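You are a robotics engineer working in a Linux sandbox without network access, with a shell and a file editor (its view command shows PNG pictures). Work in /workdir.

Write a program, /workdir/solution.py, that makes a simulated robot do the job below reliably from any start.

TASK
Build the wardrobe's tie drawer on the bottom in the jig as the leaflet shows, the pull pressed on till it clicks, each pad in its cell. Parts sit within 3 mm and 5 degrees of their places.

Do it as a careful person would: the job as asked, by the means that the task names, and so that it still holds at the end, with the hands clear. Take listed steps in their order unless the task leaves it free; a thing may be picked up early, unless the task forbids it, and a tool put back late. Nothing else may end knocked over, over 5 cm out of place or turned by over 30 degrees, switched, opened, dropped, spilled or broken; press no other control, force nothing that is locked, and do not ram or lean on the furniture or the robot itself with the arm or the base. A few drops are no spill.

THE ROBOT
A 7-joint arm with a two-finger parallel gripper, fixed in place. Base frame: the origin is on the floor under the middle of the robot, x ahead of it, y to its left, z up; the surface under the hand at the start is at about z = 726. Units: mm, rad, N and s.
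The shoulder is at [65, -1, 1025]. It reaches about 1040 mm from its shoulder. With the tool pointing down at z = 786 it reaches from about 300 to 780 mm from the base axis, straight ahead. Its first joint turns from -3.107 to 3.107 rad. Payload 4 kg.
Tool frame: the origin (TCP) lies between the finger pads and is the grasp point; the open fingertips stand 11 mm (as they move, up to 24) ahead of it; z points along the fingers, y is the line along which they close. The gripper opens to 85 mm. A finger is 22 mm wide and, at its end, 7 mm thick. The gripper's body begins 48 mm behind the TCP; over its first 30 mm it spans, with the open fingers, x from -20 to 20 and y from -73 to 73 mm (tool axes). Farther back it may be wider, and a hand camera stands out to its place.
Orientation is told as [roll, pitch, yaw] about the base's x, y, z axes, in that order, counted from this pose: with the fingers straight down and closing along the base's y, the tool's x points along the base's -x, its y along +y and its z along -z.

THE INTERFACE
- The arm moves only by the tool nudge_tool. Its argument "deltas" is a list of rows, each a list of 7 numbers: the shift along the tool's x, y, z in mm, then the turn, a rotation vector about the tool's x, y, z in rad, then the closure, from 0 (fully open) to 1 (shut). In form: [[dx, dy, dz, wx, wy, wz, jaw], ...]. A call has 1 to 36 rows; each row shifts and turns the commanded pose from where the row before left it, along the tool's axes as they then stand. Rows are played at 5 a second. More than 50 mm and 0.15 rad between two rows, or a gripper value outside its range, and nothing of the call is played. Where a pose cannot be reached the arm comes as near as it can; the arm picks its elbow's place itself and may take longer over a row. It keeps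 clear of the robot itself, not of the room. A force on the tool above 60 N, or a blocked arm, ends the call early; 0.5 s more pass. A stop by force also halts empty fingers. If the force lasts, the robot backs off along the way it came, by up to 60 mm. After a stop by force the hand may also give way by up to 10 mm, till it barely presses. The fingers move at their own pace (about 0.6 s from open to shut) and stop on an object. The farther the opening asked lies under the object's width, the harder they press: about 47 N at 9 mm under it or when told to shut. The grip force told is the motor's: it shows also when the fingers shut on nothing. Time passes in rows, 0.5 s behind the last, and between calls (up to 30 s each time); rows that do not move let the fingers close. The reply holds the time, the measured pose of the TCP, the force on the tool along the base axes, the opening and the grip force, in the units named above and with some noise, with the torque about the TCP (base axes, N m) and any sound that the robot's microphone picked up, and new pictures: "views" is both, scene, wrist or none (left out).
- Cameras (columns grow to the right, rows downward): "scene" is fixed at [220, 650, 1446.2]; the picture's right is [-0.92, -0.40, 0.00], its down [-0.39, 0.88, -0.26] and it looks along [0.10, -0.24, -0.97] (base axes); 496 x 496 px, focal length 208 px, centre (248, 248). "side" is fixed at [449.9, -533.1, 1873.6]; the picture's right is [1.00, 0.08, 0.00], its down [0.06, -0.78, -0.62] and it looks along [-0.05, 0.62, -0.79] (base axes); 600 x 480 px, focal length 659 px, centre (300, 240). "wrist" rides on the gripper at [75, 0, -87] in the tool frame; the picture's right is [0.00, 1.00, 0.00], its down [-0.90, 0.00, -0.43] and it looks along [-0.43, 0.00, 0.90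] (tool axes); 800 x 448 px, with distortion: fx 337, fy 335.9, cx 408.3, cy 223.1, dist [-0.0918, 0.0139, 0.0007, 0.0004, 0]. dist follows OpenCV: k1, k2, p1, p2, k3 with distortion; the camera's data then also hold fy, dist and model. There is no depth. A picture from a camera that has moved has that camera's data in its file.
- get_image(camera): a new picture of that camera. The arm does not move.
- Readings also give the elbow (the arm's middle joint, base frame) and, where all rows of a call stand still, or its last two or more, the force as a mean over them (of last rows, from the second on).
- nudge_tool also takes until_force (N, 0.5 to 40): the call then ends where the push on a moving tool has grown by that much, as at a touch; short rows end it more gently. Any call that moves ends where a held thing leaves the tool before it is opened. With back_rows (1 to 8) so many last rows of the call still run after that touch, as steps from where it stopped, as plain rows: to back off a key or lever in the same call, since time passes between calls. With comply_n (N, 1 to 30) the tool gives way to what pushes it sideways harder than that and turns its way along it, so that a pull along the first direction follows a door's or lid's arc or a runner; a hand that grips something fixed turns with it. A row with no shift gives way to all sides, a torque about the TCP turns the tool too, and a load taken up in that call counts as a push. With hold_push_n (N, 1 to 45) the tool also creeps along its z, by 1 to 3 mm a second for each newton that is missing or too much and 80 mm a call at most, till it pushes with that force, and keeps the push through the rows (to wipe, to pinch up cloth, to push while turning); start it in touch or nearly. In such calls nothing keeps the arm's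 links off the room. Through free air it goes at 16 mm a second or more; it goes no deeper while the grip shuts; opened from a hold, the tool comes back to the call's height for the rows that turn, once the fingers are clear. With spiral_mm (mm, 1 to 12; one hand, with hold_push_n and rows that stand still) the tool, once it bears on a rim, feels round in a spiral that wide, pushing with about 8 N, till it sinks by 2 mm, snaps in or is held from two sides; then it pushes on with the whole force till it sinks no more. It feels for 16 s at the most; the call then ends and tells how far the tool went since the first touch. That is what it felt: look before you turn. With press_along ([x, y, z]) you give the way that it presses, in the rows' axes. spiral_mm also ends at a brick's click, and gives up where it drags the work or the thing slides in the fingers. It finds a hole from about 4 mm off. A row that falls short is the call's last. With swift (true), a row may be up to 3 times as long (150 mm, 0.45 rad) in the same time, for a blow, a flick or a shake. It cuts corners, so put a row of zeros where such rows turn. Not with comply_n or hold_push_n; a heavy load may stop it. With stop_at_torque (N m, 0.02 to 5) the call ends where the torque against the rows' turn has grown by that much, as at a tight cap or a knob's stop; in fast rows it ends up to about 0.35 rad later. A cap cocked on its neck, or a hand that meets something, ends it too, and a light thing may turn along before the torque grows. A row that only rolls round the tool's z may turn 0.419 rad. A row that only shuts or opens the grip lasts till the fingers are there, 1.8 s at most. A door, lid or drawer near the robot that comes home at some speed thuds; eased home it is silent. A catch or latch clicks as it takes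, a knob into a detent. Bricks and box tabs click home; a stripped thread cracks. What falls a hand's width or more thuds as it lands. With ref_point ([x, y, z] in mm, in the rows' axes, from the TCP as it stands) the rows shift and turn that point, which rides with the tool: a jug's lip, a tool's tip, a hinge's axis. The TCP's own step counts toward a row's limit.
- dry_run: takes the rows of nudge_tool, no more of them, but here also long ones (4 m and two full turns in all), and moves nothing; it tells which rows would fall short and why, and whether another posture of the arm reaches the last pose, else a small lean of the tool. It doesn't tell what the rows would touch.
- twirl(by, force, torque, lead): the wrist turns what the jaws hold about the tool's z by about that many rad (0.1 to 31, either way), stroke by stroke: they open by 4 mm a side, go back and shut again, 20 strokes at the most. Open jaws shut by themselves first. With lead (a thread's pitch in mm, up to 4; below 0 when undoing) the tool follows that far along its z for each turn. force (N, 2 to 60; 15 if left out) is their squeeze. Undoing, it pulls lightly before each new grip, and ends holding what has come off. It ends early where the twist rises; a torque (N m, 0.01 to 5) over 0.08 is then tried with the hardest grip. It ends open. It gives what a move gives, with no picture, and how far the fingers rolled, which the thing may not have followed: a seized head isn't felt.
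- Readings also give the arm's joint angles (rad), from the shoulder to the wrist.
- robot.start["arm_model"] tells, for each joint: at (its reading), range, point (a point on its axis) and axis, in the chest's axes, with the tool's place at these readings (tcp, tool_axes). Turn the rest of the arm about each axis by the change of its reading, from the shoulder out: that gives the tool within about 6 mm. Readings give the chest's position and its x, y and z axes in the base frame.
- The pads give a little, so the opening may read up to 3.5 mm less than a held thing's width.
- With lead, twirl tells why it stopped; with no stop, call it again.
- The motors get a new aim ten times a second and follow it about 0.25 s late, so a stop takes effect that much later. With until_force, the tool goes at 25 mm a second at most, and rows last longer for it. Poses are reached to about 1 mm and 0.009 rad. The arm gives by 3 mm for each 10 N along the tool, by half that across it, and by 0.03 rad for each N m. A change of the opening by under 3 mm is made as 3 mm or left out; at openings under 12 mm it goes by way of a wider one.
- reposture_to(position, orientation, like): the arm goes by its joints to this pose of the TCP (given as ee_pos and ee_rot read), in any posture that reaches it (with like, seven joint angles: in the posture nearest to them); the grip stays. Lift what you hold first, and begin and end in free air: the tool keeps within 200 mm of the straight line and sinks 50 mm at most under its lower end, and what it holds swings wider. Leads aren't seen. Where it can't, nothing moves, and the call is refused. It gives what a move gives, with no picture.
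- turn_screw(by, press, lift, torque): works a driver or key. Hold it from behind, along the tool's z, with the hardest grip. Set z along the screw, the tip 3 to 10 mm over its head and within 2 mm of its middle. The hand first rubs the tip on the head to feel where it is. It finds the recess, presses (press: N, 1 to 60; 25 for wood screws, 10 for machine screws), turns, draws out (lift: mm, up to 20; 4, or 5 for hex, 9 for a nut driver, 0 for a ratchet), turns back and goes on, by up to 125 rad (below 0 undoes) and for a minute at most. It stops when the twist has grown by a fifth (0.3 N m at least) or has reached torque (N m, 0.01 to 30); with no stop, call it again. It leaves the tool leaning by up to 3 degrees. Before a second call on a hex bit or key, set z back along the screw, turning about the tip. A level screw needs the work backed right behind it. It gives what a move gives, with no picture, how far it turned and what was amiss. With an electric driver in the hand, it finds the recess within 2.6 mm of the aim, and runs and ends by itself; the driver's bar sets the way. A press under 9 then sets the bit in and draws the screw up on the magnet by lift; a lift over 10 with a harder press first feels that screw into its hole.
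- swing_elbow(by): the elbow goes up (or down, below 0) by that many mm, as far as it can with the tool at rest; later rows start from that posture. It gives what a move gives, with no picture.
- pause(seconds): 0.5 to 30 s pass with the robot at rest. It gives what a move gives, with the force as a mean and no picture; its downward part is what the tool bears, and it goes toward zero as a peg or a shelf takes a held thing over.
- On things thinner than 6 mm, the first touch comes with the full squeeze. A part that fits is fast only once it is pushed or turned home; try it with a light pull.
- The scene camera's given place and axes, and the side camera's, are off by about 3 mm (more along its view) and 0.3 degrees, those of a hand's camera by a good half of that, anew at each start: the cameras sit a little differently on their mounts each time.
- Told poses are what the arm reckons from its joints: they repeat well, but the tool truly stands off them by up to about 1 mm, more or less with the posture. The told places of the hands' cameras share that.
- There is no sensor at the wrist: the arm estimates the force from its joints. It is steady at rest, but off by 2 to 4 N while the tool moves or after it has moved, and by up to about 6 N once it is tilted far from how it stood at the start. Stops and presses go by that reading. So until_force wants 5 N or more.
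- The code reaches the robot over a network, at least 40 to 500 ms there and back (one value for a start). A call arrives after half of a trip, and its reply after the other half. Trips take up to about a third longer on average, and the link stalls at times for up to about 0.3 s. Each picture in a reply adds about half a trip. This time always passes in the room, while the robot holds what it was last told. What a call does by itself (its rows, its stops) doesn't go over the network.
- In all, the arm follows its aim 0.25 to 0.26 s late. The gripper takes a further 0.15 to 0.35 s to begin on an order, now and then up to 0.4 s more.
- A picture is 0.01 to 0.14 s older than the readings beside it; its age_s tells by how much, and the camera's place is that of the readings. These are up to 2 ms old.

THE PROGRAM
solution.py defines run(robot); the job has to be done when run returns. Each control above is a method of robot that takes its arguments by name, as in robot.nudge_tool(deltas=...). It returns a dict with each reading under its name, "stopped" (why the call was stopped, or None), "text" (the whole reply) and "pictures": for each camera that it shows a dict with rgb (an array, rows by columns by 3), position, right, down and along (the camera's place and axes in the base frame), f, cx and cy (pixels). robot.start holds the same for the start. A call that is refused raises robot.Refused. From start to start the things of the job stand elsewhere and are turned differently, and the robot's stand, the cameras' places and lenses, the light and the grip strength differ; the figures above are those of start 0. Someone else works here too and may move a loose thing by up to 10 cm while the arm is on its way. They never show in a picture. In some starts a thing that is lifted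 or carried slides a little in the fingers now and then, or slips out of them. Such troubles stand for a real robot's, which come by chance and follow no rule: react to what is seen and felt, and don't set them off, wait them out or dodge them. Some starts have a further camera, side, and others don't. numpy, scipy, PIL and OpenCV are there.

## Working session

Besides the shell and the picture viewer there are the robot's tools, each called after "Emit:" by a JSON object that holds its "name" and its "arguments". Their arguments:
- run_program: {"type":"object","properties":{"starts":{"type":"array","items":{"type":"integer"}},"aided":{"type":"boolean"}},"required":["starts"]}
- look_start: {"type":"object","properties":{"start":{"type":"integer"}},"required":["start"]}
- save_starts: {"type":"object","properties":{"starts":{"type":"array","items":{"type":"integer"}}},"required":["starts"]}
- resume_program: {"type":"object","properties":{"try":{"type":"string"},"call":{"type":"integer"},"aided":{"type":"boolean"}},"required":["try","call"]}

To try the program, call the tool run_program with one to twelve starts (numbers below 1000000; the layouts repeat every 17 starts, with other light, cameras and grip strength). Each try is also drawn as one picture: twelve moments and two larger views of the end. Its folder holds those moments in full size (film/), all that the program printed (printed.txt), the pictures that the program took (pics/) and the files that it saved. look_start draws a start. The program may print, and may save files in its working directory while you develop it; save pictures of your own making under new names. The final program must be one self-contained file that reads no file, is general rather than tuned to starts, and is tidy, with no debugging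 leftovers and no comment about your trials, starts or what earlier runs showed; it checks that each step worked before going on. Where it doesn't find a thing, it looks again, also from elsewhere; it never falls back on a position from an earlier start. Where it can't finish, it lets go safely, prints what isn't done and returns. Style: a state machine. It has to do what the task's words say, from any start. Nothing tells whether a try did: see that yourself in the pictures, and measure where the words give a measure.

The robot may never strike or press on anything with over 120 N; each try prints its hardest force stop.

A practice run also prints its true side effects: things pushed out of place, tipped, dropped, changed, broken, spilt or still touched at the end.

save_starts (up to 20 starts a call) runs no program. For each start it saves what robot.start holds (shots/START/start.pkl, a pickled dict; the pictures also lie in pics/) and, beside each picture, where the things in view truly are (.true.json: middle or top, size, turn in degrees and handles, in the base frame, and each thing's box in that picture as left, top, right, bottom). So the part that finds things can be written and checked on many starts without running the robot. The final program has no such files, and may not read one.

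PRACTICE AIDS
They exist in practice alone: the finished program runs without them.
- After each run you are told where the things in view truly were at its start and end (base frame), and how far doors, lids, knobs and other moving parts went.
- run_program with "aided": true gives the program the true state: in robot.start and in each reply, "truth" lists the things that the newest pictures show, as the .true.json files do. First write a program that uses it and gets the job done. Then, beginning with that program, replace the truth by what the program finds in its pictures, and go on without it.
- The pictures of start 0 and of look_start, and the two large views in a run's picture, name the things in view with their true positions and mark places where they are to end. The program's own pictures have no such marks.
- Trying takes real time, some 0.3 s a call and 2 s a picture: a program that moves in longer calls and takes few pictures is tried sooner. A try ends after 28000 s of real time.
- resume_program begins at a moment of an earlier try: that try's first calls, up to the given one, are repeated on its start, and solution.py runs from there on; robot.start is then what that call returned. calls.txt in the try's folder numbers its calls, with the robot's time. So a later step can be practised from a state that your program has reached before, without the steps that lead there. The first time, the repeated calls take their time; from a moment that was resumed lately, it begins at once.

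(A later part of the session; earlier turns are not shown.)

View /workdir/runs/025_start123/film.png

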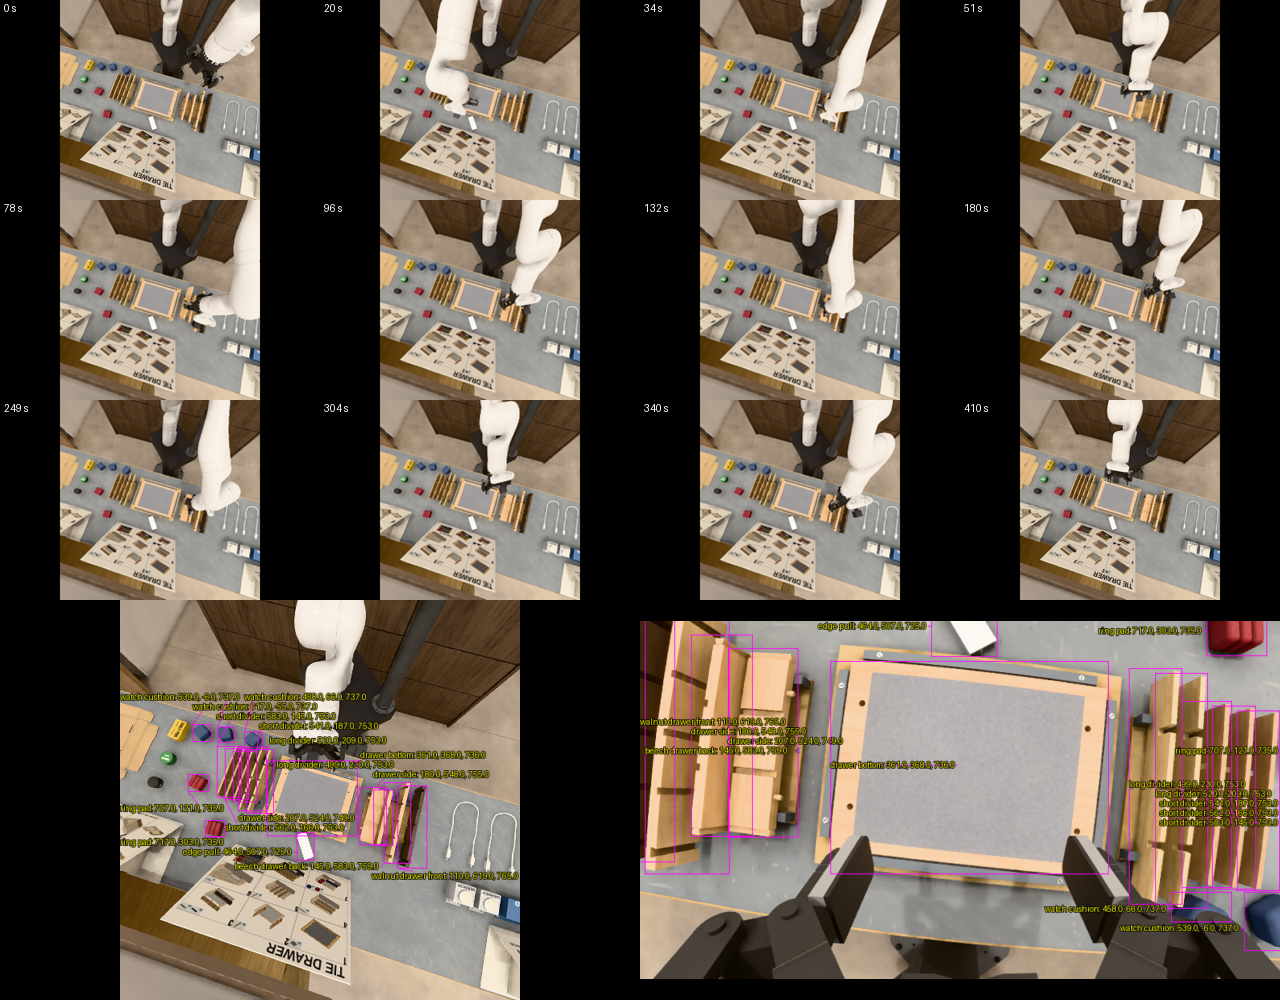

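```bash
cd /workdir; ls; wc -l src/*; cat mk.sh; cat src/a_base.py src/b_vision.py
```

```text
an.py
an4.py
an5.py
an6.py
dv.py
ex1.py
ex2.py
ex3.py
ex4.py
ex5.py
ex6.py
ex7.py
final.py
final_025.py
geo1.py
geo2.py
lib0.py
m2.py
mk.sh
mkres.py
mock.py
mont.py
pics
runs
sc.py
shots
show.py
solution.py
src
src_012
src_013b
src_017
src_020
src_022
src_023
src_024
src_025
src_old
start0
t1.py
t2.py
t3.py
t4.py
t5.py
t6.py
t7.py
t8.py
tmp
vis0.py
    95 src/a_base.py
   186 src/b_vision.py
   202 src/c_jig.py
   454 src/c_parts.py
   219 src/d_arm.py
   621 src/e_job.py
    74 src/e_test.py
    90 src/z_dev.py
  1941 total
#!/bin/bash
cd /workdir; (cat src/{a_base,b_vision,c_jig,c_parts,d_arm,e_job}.py; echo; echo "DEV = dict($1)"; cat src/z_dev.py) > solution.py; python -c "import ast;ast.parse(open('solution.py').read())"
"""Builds the wardrobe's tie drawer in its jig, guided by the wrist camera.

Lengths are in mm. Once the jig is found, all places are told in its frame: the origin is the
middle of the drawer bottom's top face, x runs to the right and y towards the drawer's back.
"""
from copy import copy
from dataclasses import dataclass
from itertools import permutations, product

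import cv2
import numpy as np
from scipy.ndimage import distance_transform_edt, gaussian_filter1d, map_coordinates, maximum_filter1d
from scipy.spatial.transform import Rotation

# ---------------------------------------------------------------- geometry

DEG = np.pi / 180
UP = np.array([0.0, 0.0, 1.0])
FINGERS_DOWN = np.diag([-1.0, 1.0, -1.0])
CAMERA_IN_TOOL = np.array([75.0, 0.0, -87.0])


def wrap(angle, period=2 * np.pi):
    return (angle + period / 2) % period - period / 2


def unit(vector):
    return vector / np.linalg.norm(vector, axis=-1, keepdims=True)


def rotation(vector):
    return Rotation.from_rotvec(np.array(vector, float)).as_matrix()


def spin(angle):
    return rotation(UP * angle)


def heading(angle):
    return np.array([np.cos(angle), np.sin(angle), 0.0])


class Frame:
    """A rigid placement: maps points from its own axes to those that it is told in."""

    def __init__(self, p=(0.0, 0.0, 0.0), R=np.eye(3)):
        self.p, self.R = np.array(p, float), np.array(R, float)

    @classmethod
    def level(cls, x, y, z, yaw):
        return cls((x, y, z), spin(yaw))

    def __call__(self, points):
        return np.asarray(points, float) @ self.R.T + self.p

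    def __matmul__(self, other):
        return Frame(self(other.p), self.R @ other.R)

    @property
    def inverse(self):
        return Frame(-self.R.T @ self.p, self.R.T)

    @property
    def yaw(self):
        return np.arctan2(self.R[1, 0], self.R[0, 0])

    @property
    def tilt(self):
        return np.arccos(np.clip(self.R[2, 2], -1, 1))

    def moved(self, step):
        """Shifted by step[:3] and turned by step[3:6], both in its own axes."""
        return self @ Frame(step[:3], rotation(step[3:6]))


def raised(frame, height):
    return Frame(frame.p + UP * height, frame.R)


def at_height(frame, z):
    return raised(frame, z - frame.p[2])


def tool_frame(p, yaw, lean=(0.0, 0.0)):
    """The hand with its fingers down and its camera on the side opposite to heading(yaw)."""
    return Frame(p, rotation([lean[0], lean[1], 0.0]) @ spin(yaw) @ FINGERS_DOWN)


def yaw_and_lean(R):
    axis = np.cross(-UP, R[:, 2])
    lean = axis * np.arctan2(np.linalg.norm(axis), -R[2, 2]) / max(np.linalg.norm(axis), 1e-12)
    upright = rotation(-lean) @ R @ FINGERS_DOWN
    return np.arctan2(upright[1, 0], upright[0, 0]), lean[:2]


# ---------------------------------------------------------------- pictures

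BRIGHT = (0.4, 0.5, 0.1)
COOL = (-0.8, -0.4, 0.5)
RED = (0.5, -0.7, 0.0)
ANY = (0.0, 0.0, 0.0)


class View:
    """A wrist picture, with the places of the tool and the camera that it was taken from."""

    def __init__(self, picture, tool, eye, opening):
        self.rgb = np.asarray(picture["rgb"], np.uint8)
        self.tool, self.camera, self.opening = tool, tool @ eye, opening
        self.focal = np.array([picture["f"], picture.get("fy", picture["f"])])
        self.centre = np.array([picture["cx"], picture["cy"]]) - 0.5
        self.dist = np.array(picture.get("dist", np.zeros(5)), float)

    def pixels(self, local):
        """Where points given in the camera's axes show."""
        x, y = np.clip(np.moveaxis(local[..., :2] / np.maximum(local[..., 2:], 1e-3), -1, 0), -2, 2)
        k1, k2, p1, p2, k3 = self.dist
        r2 = x * x + y * y
        gain = 1 + r2 * (k1 + r2 * (k2 + r2 * k3))
        bent = np.stack([x * gain + 2 * p1 * x * y + p2 * (r2 + 2 * x * x),
                         y * gain + p1 * (r2 + 2 * y * y) + 2 * p2 * x * y], -1)
        return bent * self.focal + self.centre

    def shows(self, local):
        """Which points, in the camera's axes, lie in the picture and not behind the fingers."""
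        pixels = self.pixels(local)
        inside = np.all((pixels > 4) & (pixels < np.array(self.rgb.shape[1::-1]) - 5), -1)
        x, y = np.moveaxis((pixels - self.centre) / self.focal, -1, 0)
        half, below = self.opening / 2, y - 0.03 - 0.09 * (self.opening / 85) ** 2
        finger = ((below > 0) & (np.abs(local[..., 0]) > half + 1.5) & (np.abs(x) > half / 140)
                  & (np.abs(x) < half / 125 + 0.12 + 1.2 * below + 3 * np.maximum(y - 0.3, 0)))
        return inside & ~finger & (y < 0.59)

    def colours(self, pixels):
        return np.stack([map_coordinates(self.rgb[..., k], [pixels[..., 1], pixels[..., 0]], np.float32,
                                         order=1, mode="nearest") for k in range(3)], -1)

    def colours_at(self, points):
        return self.colours(self.pixels(self.camera.inverse(points)))

    def painted(self, shades):
        """The same view with a grey picture in place of its own."""
        view = copy(self)
        view.rgb = np.dstack([shades.astype(np.float32)] * 3)
        return view

    def plan(self, frame, half, step):
        """The picture laid on a square of frame's xy plane (rows along y), and where that is seen."""
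        local = self.camera.inverse(grid(frame, half, step))
        image = cv2.remap(self.rgb, self.pixels(local).astype(np.float32), None, cv2.INTER_LINEAR,
                          borderMode=cv2.BORDER_REPLICATE)
        return image.astype(np.float32), self.shows(local)


def grid(frame, half, step):
    ticks = np.arange(-round(half / step), round(half / step) + 1) * step
    return frame(np.stack(np.meshgrid(ticks, ticks, [0.0]), -1)[:, :, 0])


def warmth(image):
    return (image[..., 0] - image[..., 2]) / (image.sum(-1) + 30)


def edges(pairs, tint, pitch):
    """Rows of (point, outward normal, direction, tint) along edges that run anticlockwise round a face.

    The tint is the mix of colours that falls off outwards; ANY takes any change of colour.
    """
    rows = []
    for start, end in np.array(pairs, float):
        length = np.linalg.norm(end - start)
        along, count = (end - start) / length, max(2, round(length / pitch))
        rows += [[*(start + along * length * (k + 0.5) / count), *np.cross(along, UP), *along, *tint] for k in range(count)]
    return np.array(rows)


def silhouette(size, rounding, eye, marks, tint):
    """Such rows for the outline of a box with rounded edges under the origin, as seen from eye.

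    They are set at marks, which are distances from the middle of the edges along x, y and z.
    """
    rows, middle = [], -UP * size[2] / 2
    for k, signs, side in product(range(3), product((-1, 1), repeat=2), (-1, 1)):
        along, outward = np.eye(3)[k], np.insert(signs, k, 0)
        corner = middle + outward * (np.divide(size, 2) - rounding)
        sight = (eye - corner) * (1 - along)
        normal = rotation(along * side * np.arccos(min(1, rounding / np.linalg.norm(sight)))) @ unit(sight)
        if np.all(normal * outward >= 0):
            rows += [[*(corner + rounding * normal + mark * along), *normal, *along, *tint] for mark in marks[k]]
    return np.array(rows)


def rectangle(half_x, half_y, corner):
    x, y = half_x - corner, half_y - corner
    return [((-x, -half_y, 0), (x, -half_y, 0)), ((half_x, -y, 0), (half_x, y, 0)),
            ((x, half_y, 0), (-x, half_y, 0)), ((-half_x, y, 0), (-half_x, -y, 0))]


def trace(view, local, outline, reach):
    """Looks across each visible outline point for its edge, `local` being the thing's frame
    in the camera's axes. Returns those points, the pixels found and the directions looked in."""
    outline = outline(local.inverse.p)
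    outline = outline[view.shows(local(outline[:, :3]))]
    points, normals, directions, tints = np.split(outline, 4, axis=1)
    pixels = view.pixels(local(points))
    along = view.pixels(local(points + 0.1 * directions)) - pixels
    across = along[:, ::-1] * [1, -1] / (np.linalg.norm(along, axis=1, keepdims=True) + 1e-12)
    across *= np.sign(np.sum((view.pixels(local(points + 0.1 * normals)) - pixels) * across, 1))[:, None]
    steps = np.arange(-reach - 2, reach + 2.01, 0.25)
    profile = view.colours(pixels[:, None] + steps[:, None] * across[:, None])
    change = -4 * gaussian_filter1d(profile, 2.5, axis=1, order=1, mode="nearest")
    fall = np.where(tints.any(1)[:, None], np.einsum("nsc,nc->ns", change, tints),
                    np.linalg.norm(change, axis=2) / 1.7)
    best = np.clip(np.argmax(np.minimum(fall, 15 + fall / 10) * (1 - 0.4 * (steps / (reach + 2)) ** 2), 1),
                   2, len(steps) - 3)
    rows = np.arange(len(best))
    for _ in range(4):
        best = np.clip(best + np.sign(fall[rows, best + 1] - fall[rows, best - 1]).astype(int), 2, len(steps) - 3)
    before, peak, after = (fall[rows, best + k] for k in (-2, 0, 2))
    offset = steps[best] + 0.25 * np.clip((before - after) / (before - 2 * peak + after - 1e-9), -3, 3)
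    offset[(peak < 2.5) | (np.abs(offset) > reach)] = 1e3
    return outline, pixels + offset[:, None] * across, across


def fit_outline(views, outline, placement, spread, reaches, bloom=0.3):
    """Finds the parameters, each about 0 +- spread, that lay outline(eye) on its pictures.

    All edges may show displaced outwards by about bloom pixels. Also returns the share of the
    visible points that then lie on an edge, for the outline's ends and for its flanks (along x).
    """
    spread = np.append(spread, bloom)
    x = np.zeros(len(spread))

    def misses(x):
        return np.concatenate([np.sum((view.pixels(placement(view, x)(seen[:, :3])) - pixels) * across, 1)
                               for view, (seen, pixels, across) in zip(views, found)]) + x[-1]

    for reach in reaches:
        found = [trace(view, placement(view, x), outline, reach) for view in views]
        soft = max(0.35, reach / 4)
        for _ in range(4):
            miss = misses(x)
            slope = np.stack([(misses(x + step) - miss) * 1e3 for step in np.diag(spread) / 1e3], 1)
            weight = (np.abs(miss) < 100) / (soft ** 2 + miss ** 2)
            x -= spread * np.linalg.solve(slope.T * weight @ slope + np.eye(len(x)),
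                                          slope.T * weight @ miss + x / spread)
    hit = np.abs(misses(x)) < 0.5 + bloom
    end = np.concatenate([np.abs(seen[:, 6]) < 0.7 for seen, _, _ in found])
    return x[:-1], np.array([hit[group].sum() / max(group.sum(), 4) for group in (end, ~end)])


def fit_frame(views, outline, frame, spread, reaches, bloom=0.3):
    """Refines the placement of a thing; spread is in mm and degrees about its own axes."""
    step, shares = fit_outline(views, outline, lambda view, x: view.camera.inverse @ frame.moved(x),
                               np.maximum(spread, 1e-4) * np.repeat([1, DEG], 3), reaches, bloom)
    return frame.moved(step), shares


def correlate(image, seen, template):
    """Normalised correlation over the seen pixels, weighted by the share of the template seen."""
    used = np.isfinite(template).astype(np.float32)
    pattern = np.nan_to_num(template).astype(np.float32)
    seen = seen.astype(np.float32)
    image = image.astype(np.float32) * seen

    def total(a, b):
        return cv2.filter2D(a, -1, b, borderType=cv2.BORDER_CONSTANT)

    count = np.maximum(total(seen, used), 1)
    mean_image, mean_pattern = total(image, used) / count, total(seen, pattern) / count
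    common = total(image, pattern) / count - mean_image * mean_pattern
    own = np.maximum(total(image * image, used) / count - mean_image ** 2, 1e-4)
    other = np.maximum(total(seen, pattern ** 2) / count - mean_pattern ** 2, 1e-3)
    return common / np.sqrt(own * other) * np.sqrt(count / used.sum())


def patch(half, step, yaw):
    """How far each cell of a square patch of a plan lies from a thing's middle, along and across it."""
    return np.moveaxis(np.abs(grid(Frame(R=spin(-yaw)), half, step)[..., :2]), -1, 0)
```

```bash
cd /workdir; cat src/c_jig.py src/c_parts.py | head -c 29000
```

```text
# ---------------------------------------------------------------- the jig and the bench

BOTTOM_HEIGHT = 741.0
BENCH = -21.0
FELT = (113.5, 89.5)
BOTTOM = (138.0, 102.0)


def felt_outline(eye):
    return edges(rectangle(*FELT, corner=4), COOL, 6)


def find_jig(view):
    """The drawer bottom is a felt rectangle in a wooden border; its front faces the robot."""
    step, half = 6.0, 600
    centre = Frame([*view.camera.p[:2], BOTTOM_HEIGHT])
    image, seen = view.plan(centre, half, step)
    best, jig = 0.0, None
    for yaw in np.arange(0, 180, 3) * DEG:
        x, y = patch(180, step, yaw)
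        template = np.where((x < BOTTOM[0]) & (y < BOTTOM[1]), 1.0, np.nan)
        template[(x < FELT[0]) & (y < FELT[1])] = 0
        score = correlate(warmth(image), seen, template)
        row, column = np.unravel_index(np.argmax(score), score.shape)
        if score[row, column] > best:
            best = score[row, column]
            jig = centre @ Frame.level(column * step - half, row * step - half, 0, yaw)
    if best < 0.7:
        return None
    if jig.inverse([0, 0, 0])[1] > 0:
        jig = jig.moved([0, 0, 0, 0, 0, np.pi])
    jig, shares = fit_frame([view], felt_outline, jig, [5, 5, 5, 0, 0, 3], (8, 4, 2))
    return jig if shares.min() > 0.6 else None


def calibrate(views, eye):
    """Finds the jig's place and the camera's seat on the hand together, from the felt's edges."""
    def placement(view, x):
        return (view.tool @ eye.moved(x[:6])).inverse.moved(x[6:12])

    spread = [2, 2, 3, 0.003, 0.003, 0.003, 4, 4, 4, 0.0005, 0.0005, 0.02]
    x, shares = fit_outline(views, felt_outline, placement, spread, (12, 6, 3, 2))
    return Frame.level(*x[6:9], x[11]), eye.moved(x[:6]), shares.min()


def fingertip(gap):
    """How far the fingertips stand ahead of the TCP."""
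    return np.interp(gap, (0, 12, 34, 48, 60, 85), (23.7, 24.5, 23.3, 21.5, 19, 11))


def hand_points(gap):
    """Points on the outside of the fingers, the hand and its camera, in the tool's axes."""
    half, tip = gap / 2, fingertip(gap)
    profile = [(11, half, tip), (11, half + 8, tip), (11, half + 12, tip - 20), (11, half + 14, tip - 37),
               (20, min(half + 31, 73), tip - 51), (20, 73, -60), (45, 45, -130), (45, 45, -290)]
    rings = np.vstack([np.linspace(a, b, count, endpoint=False)
                       for a, b, count in zip(profile, profile[1:], (2, 3, 2, 2, 3, 6, 6))])
    points = rings[:, None] * [(x, y, 1) for x in (-1, -0.5, 0, 0.5, 1) for y in (-1, 1)]
    return np.vstack([*points, [(x, y, z) for x, z in ((56, -94), (95, -77), (105, -99)) for y in (-22, 0, 22)]])


@dataclass
class Block:
    """Something that fills the room under a rectangle."""
    top: Frame
    half: tuple

    def covers(self, points, margin):
        return np.all(np.abs(self.top.inverse(points)[..., :2]) < np.add(self.half, margin), -1)


RACK_FLOOR, SLOT_FLOOR, COMB_TOP = -16.0, -6.0, 2.0
JIG = [Block(Frame((0, 0, -10)), (159, 123)), Block(Frame((0, 0, 0)), (151, 115))]
RACKS = [Block(Frame((-280, 0, RACK_FLOOR)), (91, 80)), Block(Frame((255, 0, RACK_FLOOR)), (77, 80))]
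COMBS = [Block(Frame((rack.top.p[0], y, COMB_TOP)), (rack.half[0], 5)) for rack in RACKS for y in (-75, 75)]
BENCH_EDGE = -200.0


def ground(points):
    """The height on which a loose part would stand there; nan in the jig and off the bench."""
    height = np.where(RACKS[0].covers(points, 0) | RACKS[1].covers(points, 0), RACK_FLOOR, BENCH)
    return np.where(JIG[0].covers(points, 0) | (points[..., 1] < BENCH_EDGE), np.nan, height)


def leaflet_height(y):
    """Leaflets lean back on their stands along the far side of the bench."""
    return BENCH + np.clip((y - 218) * 2.0, 0, 270)


class Room:
    """Tells how high things stand: the known blocks, and what a picture shows around a thing."""
    STEP, HALF = 3.0, 210.0

    def __init__(self, blocks, view=None, thing=None):
        self.blocks, self.clutter = [*JIG, *RACKS, *COMBS, *blocks], None
        if view is None:
            return
        self.centre = np.array([*thing.top.p[:2], BENCH])
        image, seen = view.plan(Frame(self.centre), self.HALF, self.STEP)
        points = grid(Frame(self.centre), self.HALF, self.STEP)
        image = cv2.blur(image, (2, 2))
        tone, light = warmth(image), image.sum(-1)
        bench = seen & (np.abs(tone - np.percentile(tone[seen], 25)) < 0.032)
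        level = light / np.median(light[bench])
        bench &= (level > 0.45) & (level < 1.35) & (np.abs(2 * image[..., 1] / (image[..., ::2].sum(-1) + 1) - 1) < 0.12)
        own = thing.covers(points, 8)
        free = cv2.morphologyEx((bench | own).astype(np.uint8), cv2.MORPH_CLOSE, np.ones((2, 2)))
        patches = cv2.connectedComponents(free)[1]
        free = patches == patches[len(patches) // 2, len(patches) // 2]
        known = np.any([block.covers(points, 10) for block in self.blocks], 0)
        leaflets = leaflet_height(points[..., 1])
        shaded = np.maximum.accumulate(~free & (leaflets > BENCH + 25), 0) & ~own
        height = np.maximum(np.where(shaded, leaflets, BENCH), np.where(seen & ~free & ~known, BENCH + 35, BENCH))
        self.clutter = cv2.dilate(height.astype(np.float32), np.ones((3, 3)))

    def heights(self, points, margin):
        height = leaflet_height(points[:, 1])
        if self.clutter is not None:
            cells = np.round((points[:, :2] - self.centre[:2] + self.HALF) / self.STEP).astype(int)
            inside = np.all((cells >= 0) & (cells < len(self.clutter)), 1)
            height[inside] = self.clutter[cells[inside, 1], cells[inside, 0]]
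        for block in self.blocks:
            height = np.where(block.covers(points, margin), np.maximum(height, block.top.p[2]), height)
        return height

    def overlap(self, tool, gap, margin):
        """How far each point of the hand lies under the top of what stands there."""
        points = tool(hand_points(gap))
        return self.heights(points, margin) - points[:, 2]


class Sketch:
    """The straight edges that several views show round a place, for finding a fallen part of some length."""
    HALF, STEP, LEVEL, BINS = 240.0, 0.8, 20.0, 12

    def __init__(self, views, around, room, length):
        self.centre, self.room, self.length = np.array([*around[:2], self.LEVEL]), room, length
        self.views, self.eyes, self.strokes, self.nearness = views, [view.camera.p for view in views], [], []
        for view in views:
            image, seen = view.plan(Frame(self.centre), self.HALF, self.STEP)
            layers = 16 * np.sqrt(image.mean(-1)), 80 + 500 * warmth(cv2.blur(image, (3, 3)))
            found = [cv2.createLineSegmentDetector().detect(np.uint8(np.clip(layer, 0, 255)))[0] for layer in layers]
            ends = np.vstack([np.reshape(ends, (-1, 2, 2)) for ends in found if ends is not None])
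            bins, nearness = self.bin(ends[:, 1] - ends[:, 0]), []
            for k in range(self.BINS):
                strokes = np.int32(ends[(bins - k + 1) % self.BINS < 3].round())
                blank = cv2.polylines(np.ones(seen.shape, np.uint8), strokes, False, 0)
                nearness.append(np.where(seen, np.clip(1.3 - cv2.distanceTransform(blank, cv2.DIST_L2, 3) / 3, 0, 1), 0.4))
            self.nearness.append(np.float32(nearness))
            ends = ends[np.linalg.norm(ends[:, 1] - ends[:, 0], axis=1) > 30 / self.STEP]
            self.strokes.append(self.centre + np.pad(ends * self.STEP - self.HALF, ((0, 0), (0, 0), (0, 1))))
        self.lines = self.triangulate()

    def bin(self, directions):
        return np.round(np.arctan2(directions[..., 1], directions[..., 0]) * self.BINS / np.pi).astype(int) % self.BINS

    def support(self, points, directions):
        """How well the views agree on an edge through each point that is not one of a known thing."""
        total = 0.0
        for eye, nearness in zip(self.eyes, self.nearness):
            sight = (points - eye) / (points[..., 2:] - eye[2])
            cells = np.round((eye + sight * (self.LEVEL - eye[2]) - self.centre + self.HALF) / self.STEP)
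            cells = np.clip(cells, 0, nearness.shape[1] - 1).astype(int)
            total += nearness[self.bin(directions - sight * directions[..., 2:]), cells[..., 1], cells[..., 0]]
        free = points[..., 2] > self.room.heights(points.reshape(-1, 3), 2.5).reshape(points.shape[:-1]) + 2.5
        return (total / len(self.eyes)) ** 2 * free

    def triangulate(self):
        """The best supported long edges in space, as (middle, direction)."""
        ends = []
        for (eye, strokes), (other, crossing) in permutations(zip(self.eyes, self.strokes), 2):
            normals, rays = unit(np.cross(*np.moveaxis(crossing - other, 1, 0))), strokes - eye
            shares = (normals @ (other - eye))[:, None, None] / (np.einsum("nc,sec->nse", normals, rays) + 1e-9)
            met = eye + shares[..., None] * rays
            ends.append(met[np.all((met[..., 2] > BENCH) & (met[..., 2] < 110), -1)])
        ends = np.vstack(ends)
        middles, directions = ends.mean(1), unit(ends[:, 1] - ends[:, 0])
        points = middles[:, None] + np.linspace(-1, 1, 15)[:, None] * min(70, 0.4 * self.length) * directions[:, None]
        score = self.support(points, directions[:, None]).mean(1) * (np.abs(directions[:, 2]) < 0.65)
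        lines = []
        while score.max(initial=0) > 0.25 and len(lines) < 50:
            k = np.argmax(score)
            lines.append((middles[k], directions[k]))
            score[np.linalg.norm(np.cross(ends - middles[k], directions[k]), axis=-1).max(1) < 2.5] = 0
        return lines

    def rectangles(self, width, rolls):
        """The best placements of such a face, x along it and z facing up, with their support."""
        marks, count, found = np.arange(-self.length, self.length, 3.0)[:, None], round(self.length / 3), []
        for (middle, along), roll, side in product(self.lines, np.radians(rolls), (-1, 1)):
            across = rotation(along * roll) @ unit(np.cross(UP, along))
            axis = middle + side * width / 2 * across + marks * along
            flanks = np.min([np.convolve(self.support(axis + s * width * across, along), np.ones(count) / count, "valid")
                             for s in (-0.5, 0.5)], 0)
            ends = maximum_filter1d(np.mean([self.support(axis + s * width * across, across) for s in (-0.3, 0, 0.3)], 0), 2)
            score = flanks + (ends[:len(flanks)] + ends[-len(flanks):]) / 4 + 0.1 * (roll == 0)
            k = np.argmax(score)
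            R = np.array([along, across, np.cross(along, across)]).T
            found.append((score[k], Frame(axis[k] + along * self.length / 2, R)))
        return sorted(found, key=lambda item: -item[0])[:12]


# ---------------------------------------------------------------- the parts

@dataclass
class Take:
    """A way to take a fallen part."""
    tool: Frame
    gap: float          # how far the jaws are open on the way in
    width: float        # and once they hold it
    held: Frame         # the part in the tool's axes
    merit: float
    depth: float        # how far the fingers reach along it
    upright: bool = False       # whether it can be stood in its slot from this grip


class Part:
    """A part of the kit. Its axes: the origin amid its top face, x along it, z up."""
    turns = 1           # in how many turns about z it looks the same
    sides = 2           # from how many sides it can be gripped
    leans = (0, 10, -10, 20, -20)       # how the hand may lean along it, in degrees
    rolls = (0, 4, -4, 8, -8)           # and how it may lean across it
    spans = (1,)        # along which of its axes the jaws can span it
    marks = (0,)        # where along it it can be taken after a fall
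    slants = (0, 25, -25)       # and how the hand may lean then
    grip_at = 0.0       # how far from its middle it is gripped, so that its near end shows
    dowels = tail = 0.0     # how far its dowels and its dovetails stand out
    outward = 0.0       # how far towards its -y it is set in, to clear the ends that it joins

    def __init__(self, name, size, home):
        self.name, self.size = name, size
        self.home = Frame.level(*home[:3], home[3] * DEG)
        self.pose = None        # where it stands
        self.store = None       # where it can be put back
        self.bearing = np.zeros(3)      # where its x axis pointed when it left the fingers

    @property
    def block(self):
        return Block(self.pose, (self.size[0] / 2, self.size[1] / 2))

    @property
    def gap(self):
        return self.size[1] + 13

    @property
    def foot(self):
        return -UP * (self.size[2] + self.dowels)

    @property
    def middle(self):
        return -UP * self.size[2] / 2

    @property
    def corners(self):
        return np.array([(x * self.size[0], y * self.size[1], z)
                         for x, y, z in product((-0.5, 0.5), (-0.5, 0.5), (0, self.foot[2]))])

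    def top_at(self, p):
        """How high its top is when it stands at p."""
        return ground(p) - self.foot[2]

    def stands(self, pose):
        return bool(pose.tilt < 8 * DEG and abs(pose.p[2] - self.top_at(pose.p)) < 7)

    def grounded(self, view, pose):
        """Pose stood level on the ground, where the view shows it."""
        sight = view.camera.p - pose.p
        return Frame.level(*(pose.p + sight * np.nan_to_num(self.top_at(pose.p) - pose.p[2]) / sight[2]), pose.yaw)

    def alike(self, pose):
        """The placements in which the part looks the same."""
        return [pose @ Frame(R=spin(2 * np.pi * k / self.turns)) for k in range(self.turns)]

    def flipped(self, pose):
        return pose @ Frame(2 * self.middle, rotation([np.pi, 0, 0]))

    def grips(self):
        """Tool poses, in the part's axes, that hold it across its width."""
        for side, lean, roll in product(range(self.sides), np.radians(self.leans), np.radians(self.rolls)):
            yaw = 2 * np.pi * side / self.sides
            R = spin(yaw) @ rotation([roll, 0, 0]) @ rotation([0, lean, 0]) @ FINGERS_DOWN
            depth = self.depth - 11 * abs(np.sin(lean)) - self.size[1] / 2 * abs(np.sin(roll))
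            tips = -heading(yaw) * (self.grip_at + self.depth / 2 * np.tan(lean)) - UP * depth
            yield Frame(tips - R[:, 2] * fingertip(self.size[1]), R)

    def extent(self, direction):
        """How far it reaches from its middle that way."""
        return np.min(np.divide(self.size, 2) / np.maximum(np.abs(self.pose.R.T @ direction), 1e-6))

    def takes(self):
        """The ways to take it from above however it lies."""
        depths = (24, 18, 13, 9, 5)
        for k, side, lean, depth, mark in product(self.spans, (-1, 1), np.radians(self.slants), depths, self.marks):
            closing = side * self.pose.R[:, k]
            if abs(closing[2]) < 0.75:
                ahead = rotation(closing * lean) @ unit(closing * closing[2] - UP)
                half = self.extent(ahead)
                depth = min(depth, 2 * half - 1)
                tool = Frame(self.pose(self.middle + (mark, 0, 0)) + ahead * (depth - half - fingertip(self.size[k])),
                             np.array([np.cross(closing, ahead), closing, ahead]).T)
                merit = min(depth, 18) - abs(mark) / 15
                yield Take(tool, self.size[k] + 16, self.size[k], tool.inverse @ self.pose, merit, depth)

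    def layings(self, held):
        """Tool poses, with their costs, that lay it in the empty rack; best so that it settles the right way up."""
        for yaw, lean in product(np.arange(8) * np.pi / 4, np.radians((0, 25, -25, 45, -40, 55, -55))):
            tool = tool_frame(RACKS[0].top.p, yaw, heading(yaw + np.pi / 2) * lean)
            pose = tool @ held
            yield raised(tool, RACK_FLOOR - pose(self.corners)[:, 2].min()), np.clip(self.topples(pose.tilt / DEG), 0, 20)

    def locate(self, views, around, others):
        """The placements, tilted or not, in which the views show such parts, other than the known ones."""
        sketch = Sketch(views, around, Room([other.block for other in others]), self.size[0] + 2 * self.tail)
        flanks = np.array(list(product(np.linspace(-0.45, 0.45, 19), (-0.5, 0.5), (0, -1)))) * self.size
        askew, found = np.arange(10, 59, 4), []
        for k in (1, 2):
            rolls, leans = ((0, *askew, *-askew), [0]) if self.size[k] > 20 else ((-25, 0, 25), range(-32, 33, 8))
            for (score, face), lean, x, y in product(sketch.rectangles(self.size[k], rolls), leans, (-1, 1), (-1, 1)):
                box = face.moved([0, 0, 0, lean * DEG, 0, 0]).moved([0, 0, -self.size[3 - k] / 2, (k - 1) * np.pi / 2, 0, 0])
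                pose = box @ Frame(R=np.diag([x, y, x * y])) @ Frame(-self.middle)
                score += sketch.support(pose(flanks), pose.R[:, 0]).mean() / 2 + self.likeness(sketch, pose)
                score -= np.clip(sketch.room.heights(pose(flanks), 0) - pose(flanks)[:, 2] - 3, 0, 20).mean() / 10
                found.append((score + 0.2 * pose.R[2, 2] + 0.05 * self.bearing @ pose.R[:, 0], pose))
        return strongest(found, 1.0, np.inf)

    def fit(self, view, guess, spread, reaches):
        return fit_frame([view], lambda eye: self.edges, guess, spread, reaches)

    def measure(self, view, guess):
        """Its place at rest near guess, if the picture shows it there."""
        pose, shares = self.fit(view, guess, (4, 4, 0.5, 0, 0, 3), (12, 6, 3, 2))
        NOTE('measure', fmt(guess.inverse @ pose), shares.round(2))
        return pose if shares.min() > 0.55 else None

    def in_place(self, view):
        """How it sits at its home, if the picture shows it there."""
        pose, shares = self.fit(view, self.home, (1, 1, 0.1, 0, 0, 0.5), (4, 3, 2))
        NOTE('HOME', self.name, fmt(self.home.inverse @ pose), shares.round(2))
        return pose if shares[1] > 0.4 else None

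    def follow(self, view, guess):
        """Its place in the fingers, where it may have slid or tilted."""
        best, most = None, 0.0
        for slide in (*range(0, 1 - int(self.depth), -3), 3):
            pose, shares = self.fit(view, raised(guess, slide), (3, 0.3, 3, 0, 2, 0.3), (5, 3, 2, 2))
            if shares.min() > 0.5 and shares.sum() > most + 0.1:
                best, most = pose, shares.sum()
        NOTE('follow', best and fmt(guess.inverse @ best), round(most, 2))
        return best


class Panel(Part):
    """A wall or divider. Grooves open towards its +y; notches are cut into its top, slits into its foot."""
    depth, spans, marks = 22.0, (2,), (0, 15, -15, 30, -30, 70, -70)

    def __init__(self, name, size, home, rack, entry, joint, grooves=(), notches=(), slits=(), grip_at=0.0, tail=0.0,
                 recess=0.0, trestle=(-290, COMB_TOP, 1)):
        super().__init__(name, size, home)
        self.pose = self.store = Frame.level(rack[0], 0, SLOT_FLOOR + size[2], rack[1] * DEG)
        self.entry, self.joint, self.grip_at, self.dark, self.trestle = entry, joint, grip_at, recess > 0, trestle
        self.turns = 1 if grooves else 2
        self.tail, self.dowels = tail, 7.0 if tail else 0.0
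        self.cuts = np.array([(middle + x, 0, -size[2] * share) for cuts, *span in
                              ((grooves, 0.1, 0.9), (notches, 0.1, 0.45), (slits, 0.55, 0.9))
                              for middle, _ in cuts for x in (-3.3, 3.3) for share in np.linspace(*span, 5)])
        self.outward = 0.55 if recess else 0.25 if grooves and not tail else 0.0
        self.edges = self.top_edges(list(grooves), list(notches), tail, recess)

    def stands(self, pose):
        """One that has fallen is always stood in its slot afresh."""
        return False

    def top_at(self, p):
        return SLOT_FLOOR + self.size[2] if ground(p) == RACK_FLOOR else super().top_at(p)

    def top_edges(self, grooves, notches, tail, recess):
        half, side = self.size[0] / 2, self.size[1] / 2
        tint, end = ANY if self.dark else BRIGHT, min(side - 1, 2.5)

        def height(x):
            return -2.0 if abs(x) < recess else 0.0

        def stretches(cuts):
            marks = [-half, half] + [middle + s * width / 2 for middle, width in cuts for s in (-1, 1)]
            marks = sorted(marks + ([-recess, -recess, recess, recess] if recess else []))
            return [(a + 1.5, b - 1.5, height((a + b) / 2)) for a, b in zip(marks[::2], marks[1::2]) if b - a > 5]

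        def walls(middle, width, low, high):
            a, b, z = middle - width / 2, middle + width / 2, height(middle) if width < 20 else 0.0
            return [((a, low, z), (a, high, z)), ((b, high, z), (b, low, z))]

        flanks = [((b, side, z), (a, side, z)) for a, b, z in stretches(grooves + notches)]
        flanks += [((a, -side, z), (b, -side, z)) for a, b, z in stretches(notches)]
        cuts = [wall for cut in grooves for wall in walls(*cut, side - 3.4, side - 1.2)]
        cuts += [walls(*cut, -end, end)[1] for cut in notches]
        cuts += walls(0, 2 * recess, -end, end) if recess else []
        x = half + tail
        ends = [((x, -end, 0), (x, end, 0)), ((-x, end, 0), (-x, -end, 0))]
        return np.vstack([edges(flanks, tint, 3), edges(ends, tint, 0.5)] + ([edges(cuts, BRIGHT, 0.5)] if cuts else []))

    def likeness(self, sketch, pose):
        """Above 0 if the sketch has the cuts that it would show, lying at pose."""
        up = pose.R[2, 1]
        if abs(up) < 0.5 or (up < 0 and self.turns == 1):
            return 0.0
        points = self.cuts + (0, np.sign(up) * self.size[1] / 2, 0)
        return max(sketch.support(pose(points + (x, 0, 0)), pose.R[:, 2]).mean() for x in (-2, 0, 2)) - 0.2

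    def takes(self):
        """Also by its faces. If it lies flat the hand comes in aslant, and closing swings it up."""
        yield from super().takes()
        thickness, aslant = self.size[1], np.arctan2(self.pose.R[2, 1], self.pose.R[2, 2])
        for side, swing, depth, mark in product((-1, 1), np.radians((0, 15, 30, 40, 50)), (18, 13, 10), self.marks):
            swing *= np.sign(aslant)
            if abs(aslant - swing) < 52 * DEG and depth * abs(np.tan(swing)) < 16:
                span = thickness / np.cos(swing) + depth * abs(np.tan(swing))
                grip = Frame((mark, 0, fingertip(thickness) - depth), spin(np.pi * (side < 0)) @ FINGERS_DOWN)
                corner = Frame((0, -np.sign(aslant) * thickness / 2, 0))
                tool = self.pose @ corner @ Frame(R=rotation([-swing, 0, 0])) @ Frame(corner.p * -span / thickness) @ grip
                yield Take(tool, span + 9 + 8 * (swing == 0), thickness, grip.inverse,
                           20 + depth / 2 - abs(swing) * 8 - abs(mark) / 15, depth, upright=True)

    def layings(self, held):
        """Flat on a rack, with room for a finger under its top, which lies at x and faces the given way."""
        x, z, facing = self.trestle
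        inward, face = np.array([facing, 0, 0]), np.sign(self.pose.R[2, 1]) * UP
        yield Frame((x, 0, z + self.size[1] / 2), np.array([np.cross(face, inward), face, inward]).T) @ held.inverse, 0

    def measure(self, view, guess):
        fits = [self.fit(view, guess @ Frame(R=spin(yaw)), (4, 3, 0.5, 0, 0, 2), (10, 5, 3, 2)) for yaw in (0, np.pi)]
        NOTE('measure', [(fmt(guess.inverse @ f), s.round(2)) for f, s in fits])
        pose, shares = max(fits, key=lambda fit: fit[1].sum())
        return pose if shares.min() > 0.55 else None

    def search(self, view):
        """Looks for a narrow top face of the right length, standing on the bench or in a rack."""
        step, half = 1.5, 330
        length, inner, outer = (round(v / step) for v in (self.size[0], self.size[1] / 2 - 1.8, self.size[1] / 2 + 2.5))
        found = []
        for floor, top in ((BENCH, BENCH - self.foot[2]), (RACK_FLOOR, SLOT_FLOOR + self.size[2])):
            centre = Frame([*view.camera.p[:2], top])
            image, seen = view.plan(centre, half, step)
            light, tone = image @ np.float32([0.6, 0.4, 0]), warmth(image)
            bench = np.median(light[seen])
            wood = seen & (tone > np.percentile(tone[seen], 20) + 0.05)
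            wood &= light < 0.85 * bench if self.dark else light > bench
            layers = np.dstack([light, wood, ground(grid(centre, half, step)) == floor]).astype(np.float32)
            middle = (len(layers) - 1) / 2
            for yaw in np.arange(0, 180, 1.5):
                turned = cv2.warpAffine(layers, cv2.getRotationMatrix2D((middle, middle), yaw, 1), layers.shape[:2])
                light = turned[..., 0]
                falls = [np.roll(light, s * inner, 0) - np.roll(light, s * outer, 0) for s in (-1, 1)]
                ridge = np.clip(np.minimum(*(np.abs(falls) if self.dark else falls)) / 15, 0, 1) * turned[..., 1]
                beyond = cv2.blur(ridge, (10, 1))
                reach = length // 2 + 10
                score = cv2.blur(ridge, (length, 1)) - 0.3 * (np.roll(beyond, reach, 1) + np.roll(beyond, -reach, 1))
                score *= turned[..., 2]
                row, column = np.unravel_index(np.argmax(score), score.shape)
                pose = centre @ Frame(R=spin(yaw * DEG)) @ Frame(((column - middle) * step, (row - middle) * step, 0))
                found.append((score[row, column], pose))
        return strongest(found, 0.4, 20)


class Pull(Part):
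    """The edge pull: a plate with a lip at -y and a channel for the drawer front at +y."""
    depth, grip_at, entry, joint = 10.5, 5.0, (9, 3), 45
    marks, slants = (0, 25, -25), (0, 25, -25, 50, -50)
    CHANNEL = 8.8
    edges = edges(rectangle(45, 17, corner=2), BRIGHT, 2)

    def grips(self):
        """Only those from which the camera sees the ribs at its end."""
        return [grip for grip in super().grips() if abs(grip(CAMERA_IN_TOOL)[0]) > 56]

    def topples(self, tilt):
        """Above 0 if it may not come to rest the right way up, when let go at that tilt."""
        return 2 * (tilt - 78) if tilt > 78 else tilt / 20

    def likeness(self, sketch, pose):
        """It is whiter than the bench and the wood."""
        face = pose(self.middle + np.array(list(product((-35, -12, 12, 35), (-9, 0, 9), [0]))))
        white = [view.colours_at(face).min(-1) / np.median(view.rgb[::8, ::8].min(-1)) for view in sketch.views]
        return np.clip(5 * (np.median(white) - 1.25), -1.5, 0.3)

    def locate(self, views, around, others):
        """Upside down it shows its middle rib."""
        poses = []
        for pose in super().locate(views, around, others):
            plans = [view.plan(pose @ Frame(self.middle), 32, 1.0) for view in views]
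            lines = [np.abs(np.diff(image[22:43].mean((1, 2)), 2)).max() for image, seen in plans if seen[22:43].all()]
            NOTE('ribs', np.round(lines, 1))
            poses.append(self.flipped(pose) if max(lines, default=0) > 5 and pose.R[2, 2] > 0.5 else pose)
        return poses

    def search(self, view):
        step, half = 3.0, 390
        centre = Frame([*view.camera.p[:2], BENCH + self.size[2]])
        image, seen = view.plan(centre, half, step)
        white = image.min(-1) / np.median(image.min(-1)[seen])
        found = []
        for yaw in np.arange(0, 180, 5) * DEG:
            x, y = patch(63, step, yaw)
            template = np.where((x < 55) & (y < 27), 0.0, np.nan)
            template[(x < 45) & (y < 17)] = 1
            score = correlate(np.clip(white, 1, 1.4), seen, template)
            row, column = np.unravel_index(np.argmax(score), score.shape)
            found.append((score[row, column], centre @ Frame.level(column * step - half, row * step - half, 0, yaw)))
        return strongest(found, 0.6, 40)

    def channel_side(self, view, pose):
        """Above 0 if the channel lies on pose's +y side: the middle rib, seen at the end, is nearer to it."""
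        end = 45 * np.sign(pose.inverse(view.camera.p)[0])
        across, down = np.meshgrid([-0.5, 0, 0.5], np.arange(-7, -2.9, 0.5))
        ribs = [np.mean(view.colours_at(pose(np.stack([np.full(across.shape, end), across + y, down], -1))))
                for y in (1.6, -1.6)]
        return (ribs[0] - ribs[1]) / (sum(ribs) + 20)


class Pad(Part):
    """A square pad with rounded edges: a blue cushion, or a red ring pad of three rolls."""
    sides, depth, spans = 4, 18.0, (0, 1, 2)
    leans = (0, 12, -12, 22, -22, 32, -32)

    def __init__(self, name, cell, ribbed):
        height, self.rounding, self.turns = (30, 5.4, 2) if ribbed else (34, 9.3, 4)
        super().__init__(name, (48, 48, height), (*cell, height, 0))
        self.ribbed = ribbed

    def topples(self, tilt):
        return min(tilt, 180 - tilt) - 35

    def outline(self, eye):
        flat = 24 - self.rounding
        rolls = np.r_[np.linspace(-flat, -13, 4), -2, 0, 2, np.linspace(13, flat, 4)]
        across = rolls if self.ribbed else np.linspace(-flat, flat, 11)
        upright = np.linspace(-1, 1, 5) * (self.size[2] / 2 - self.rounding)
    
```

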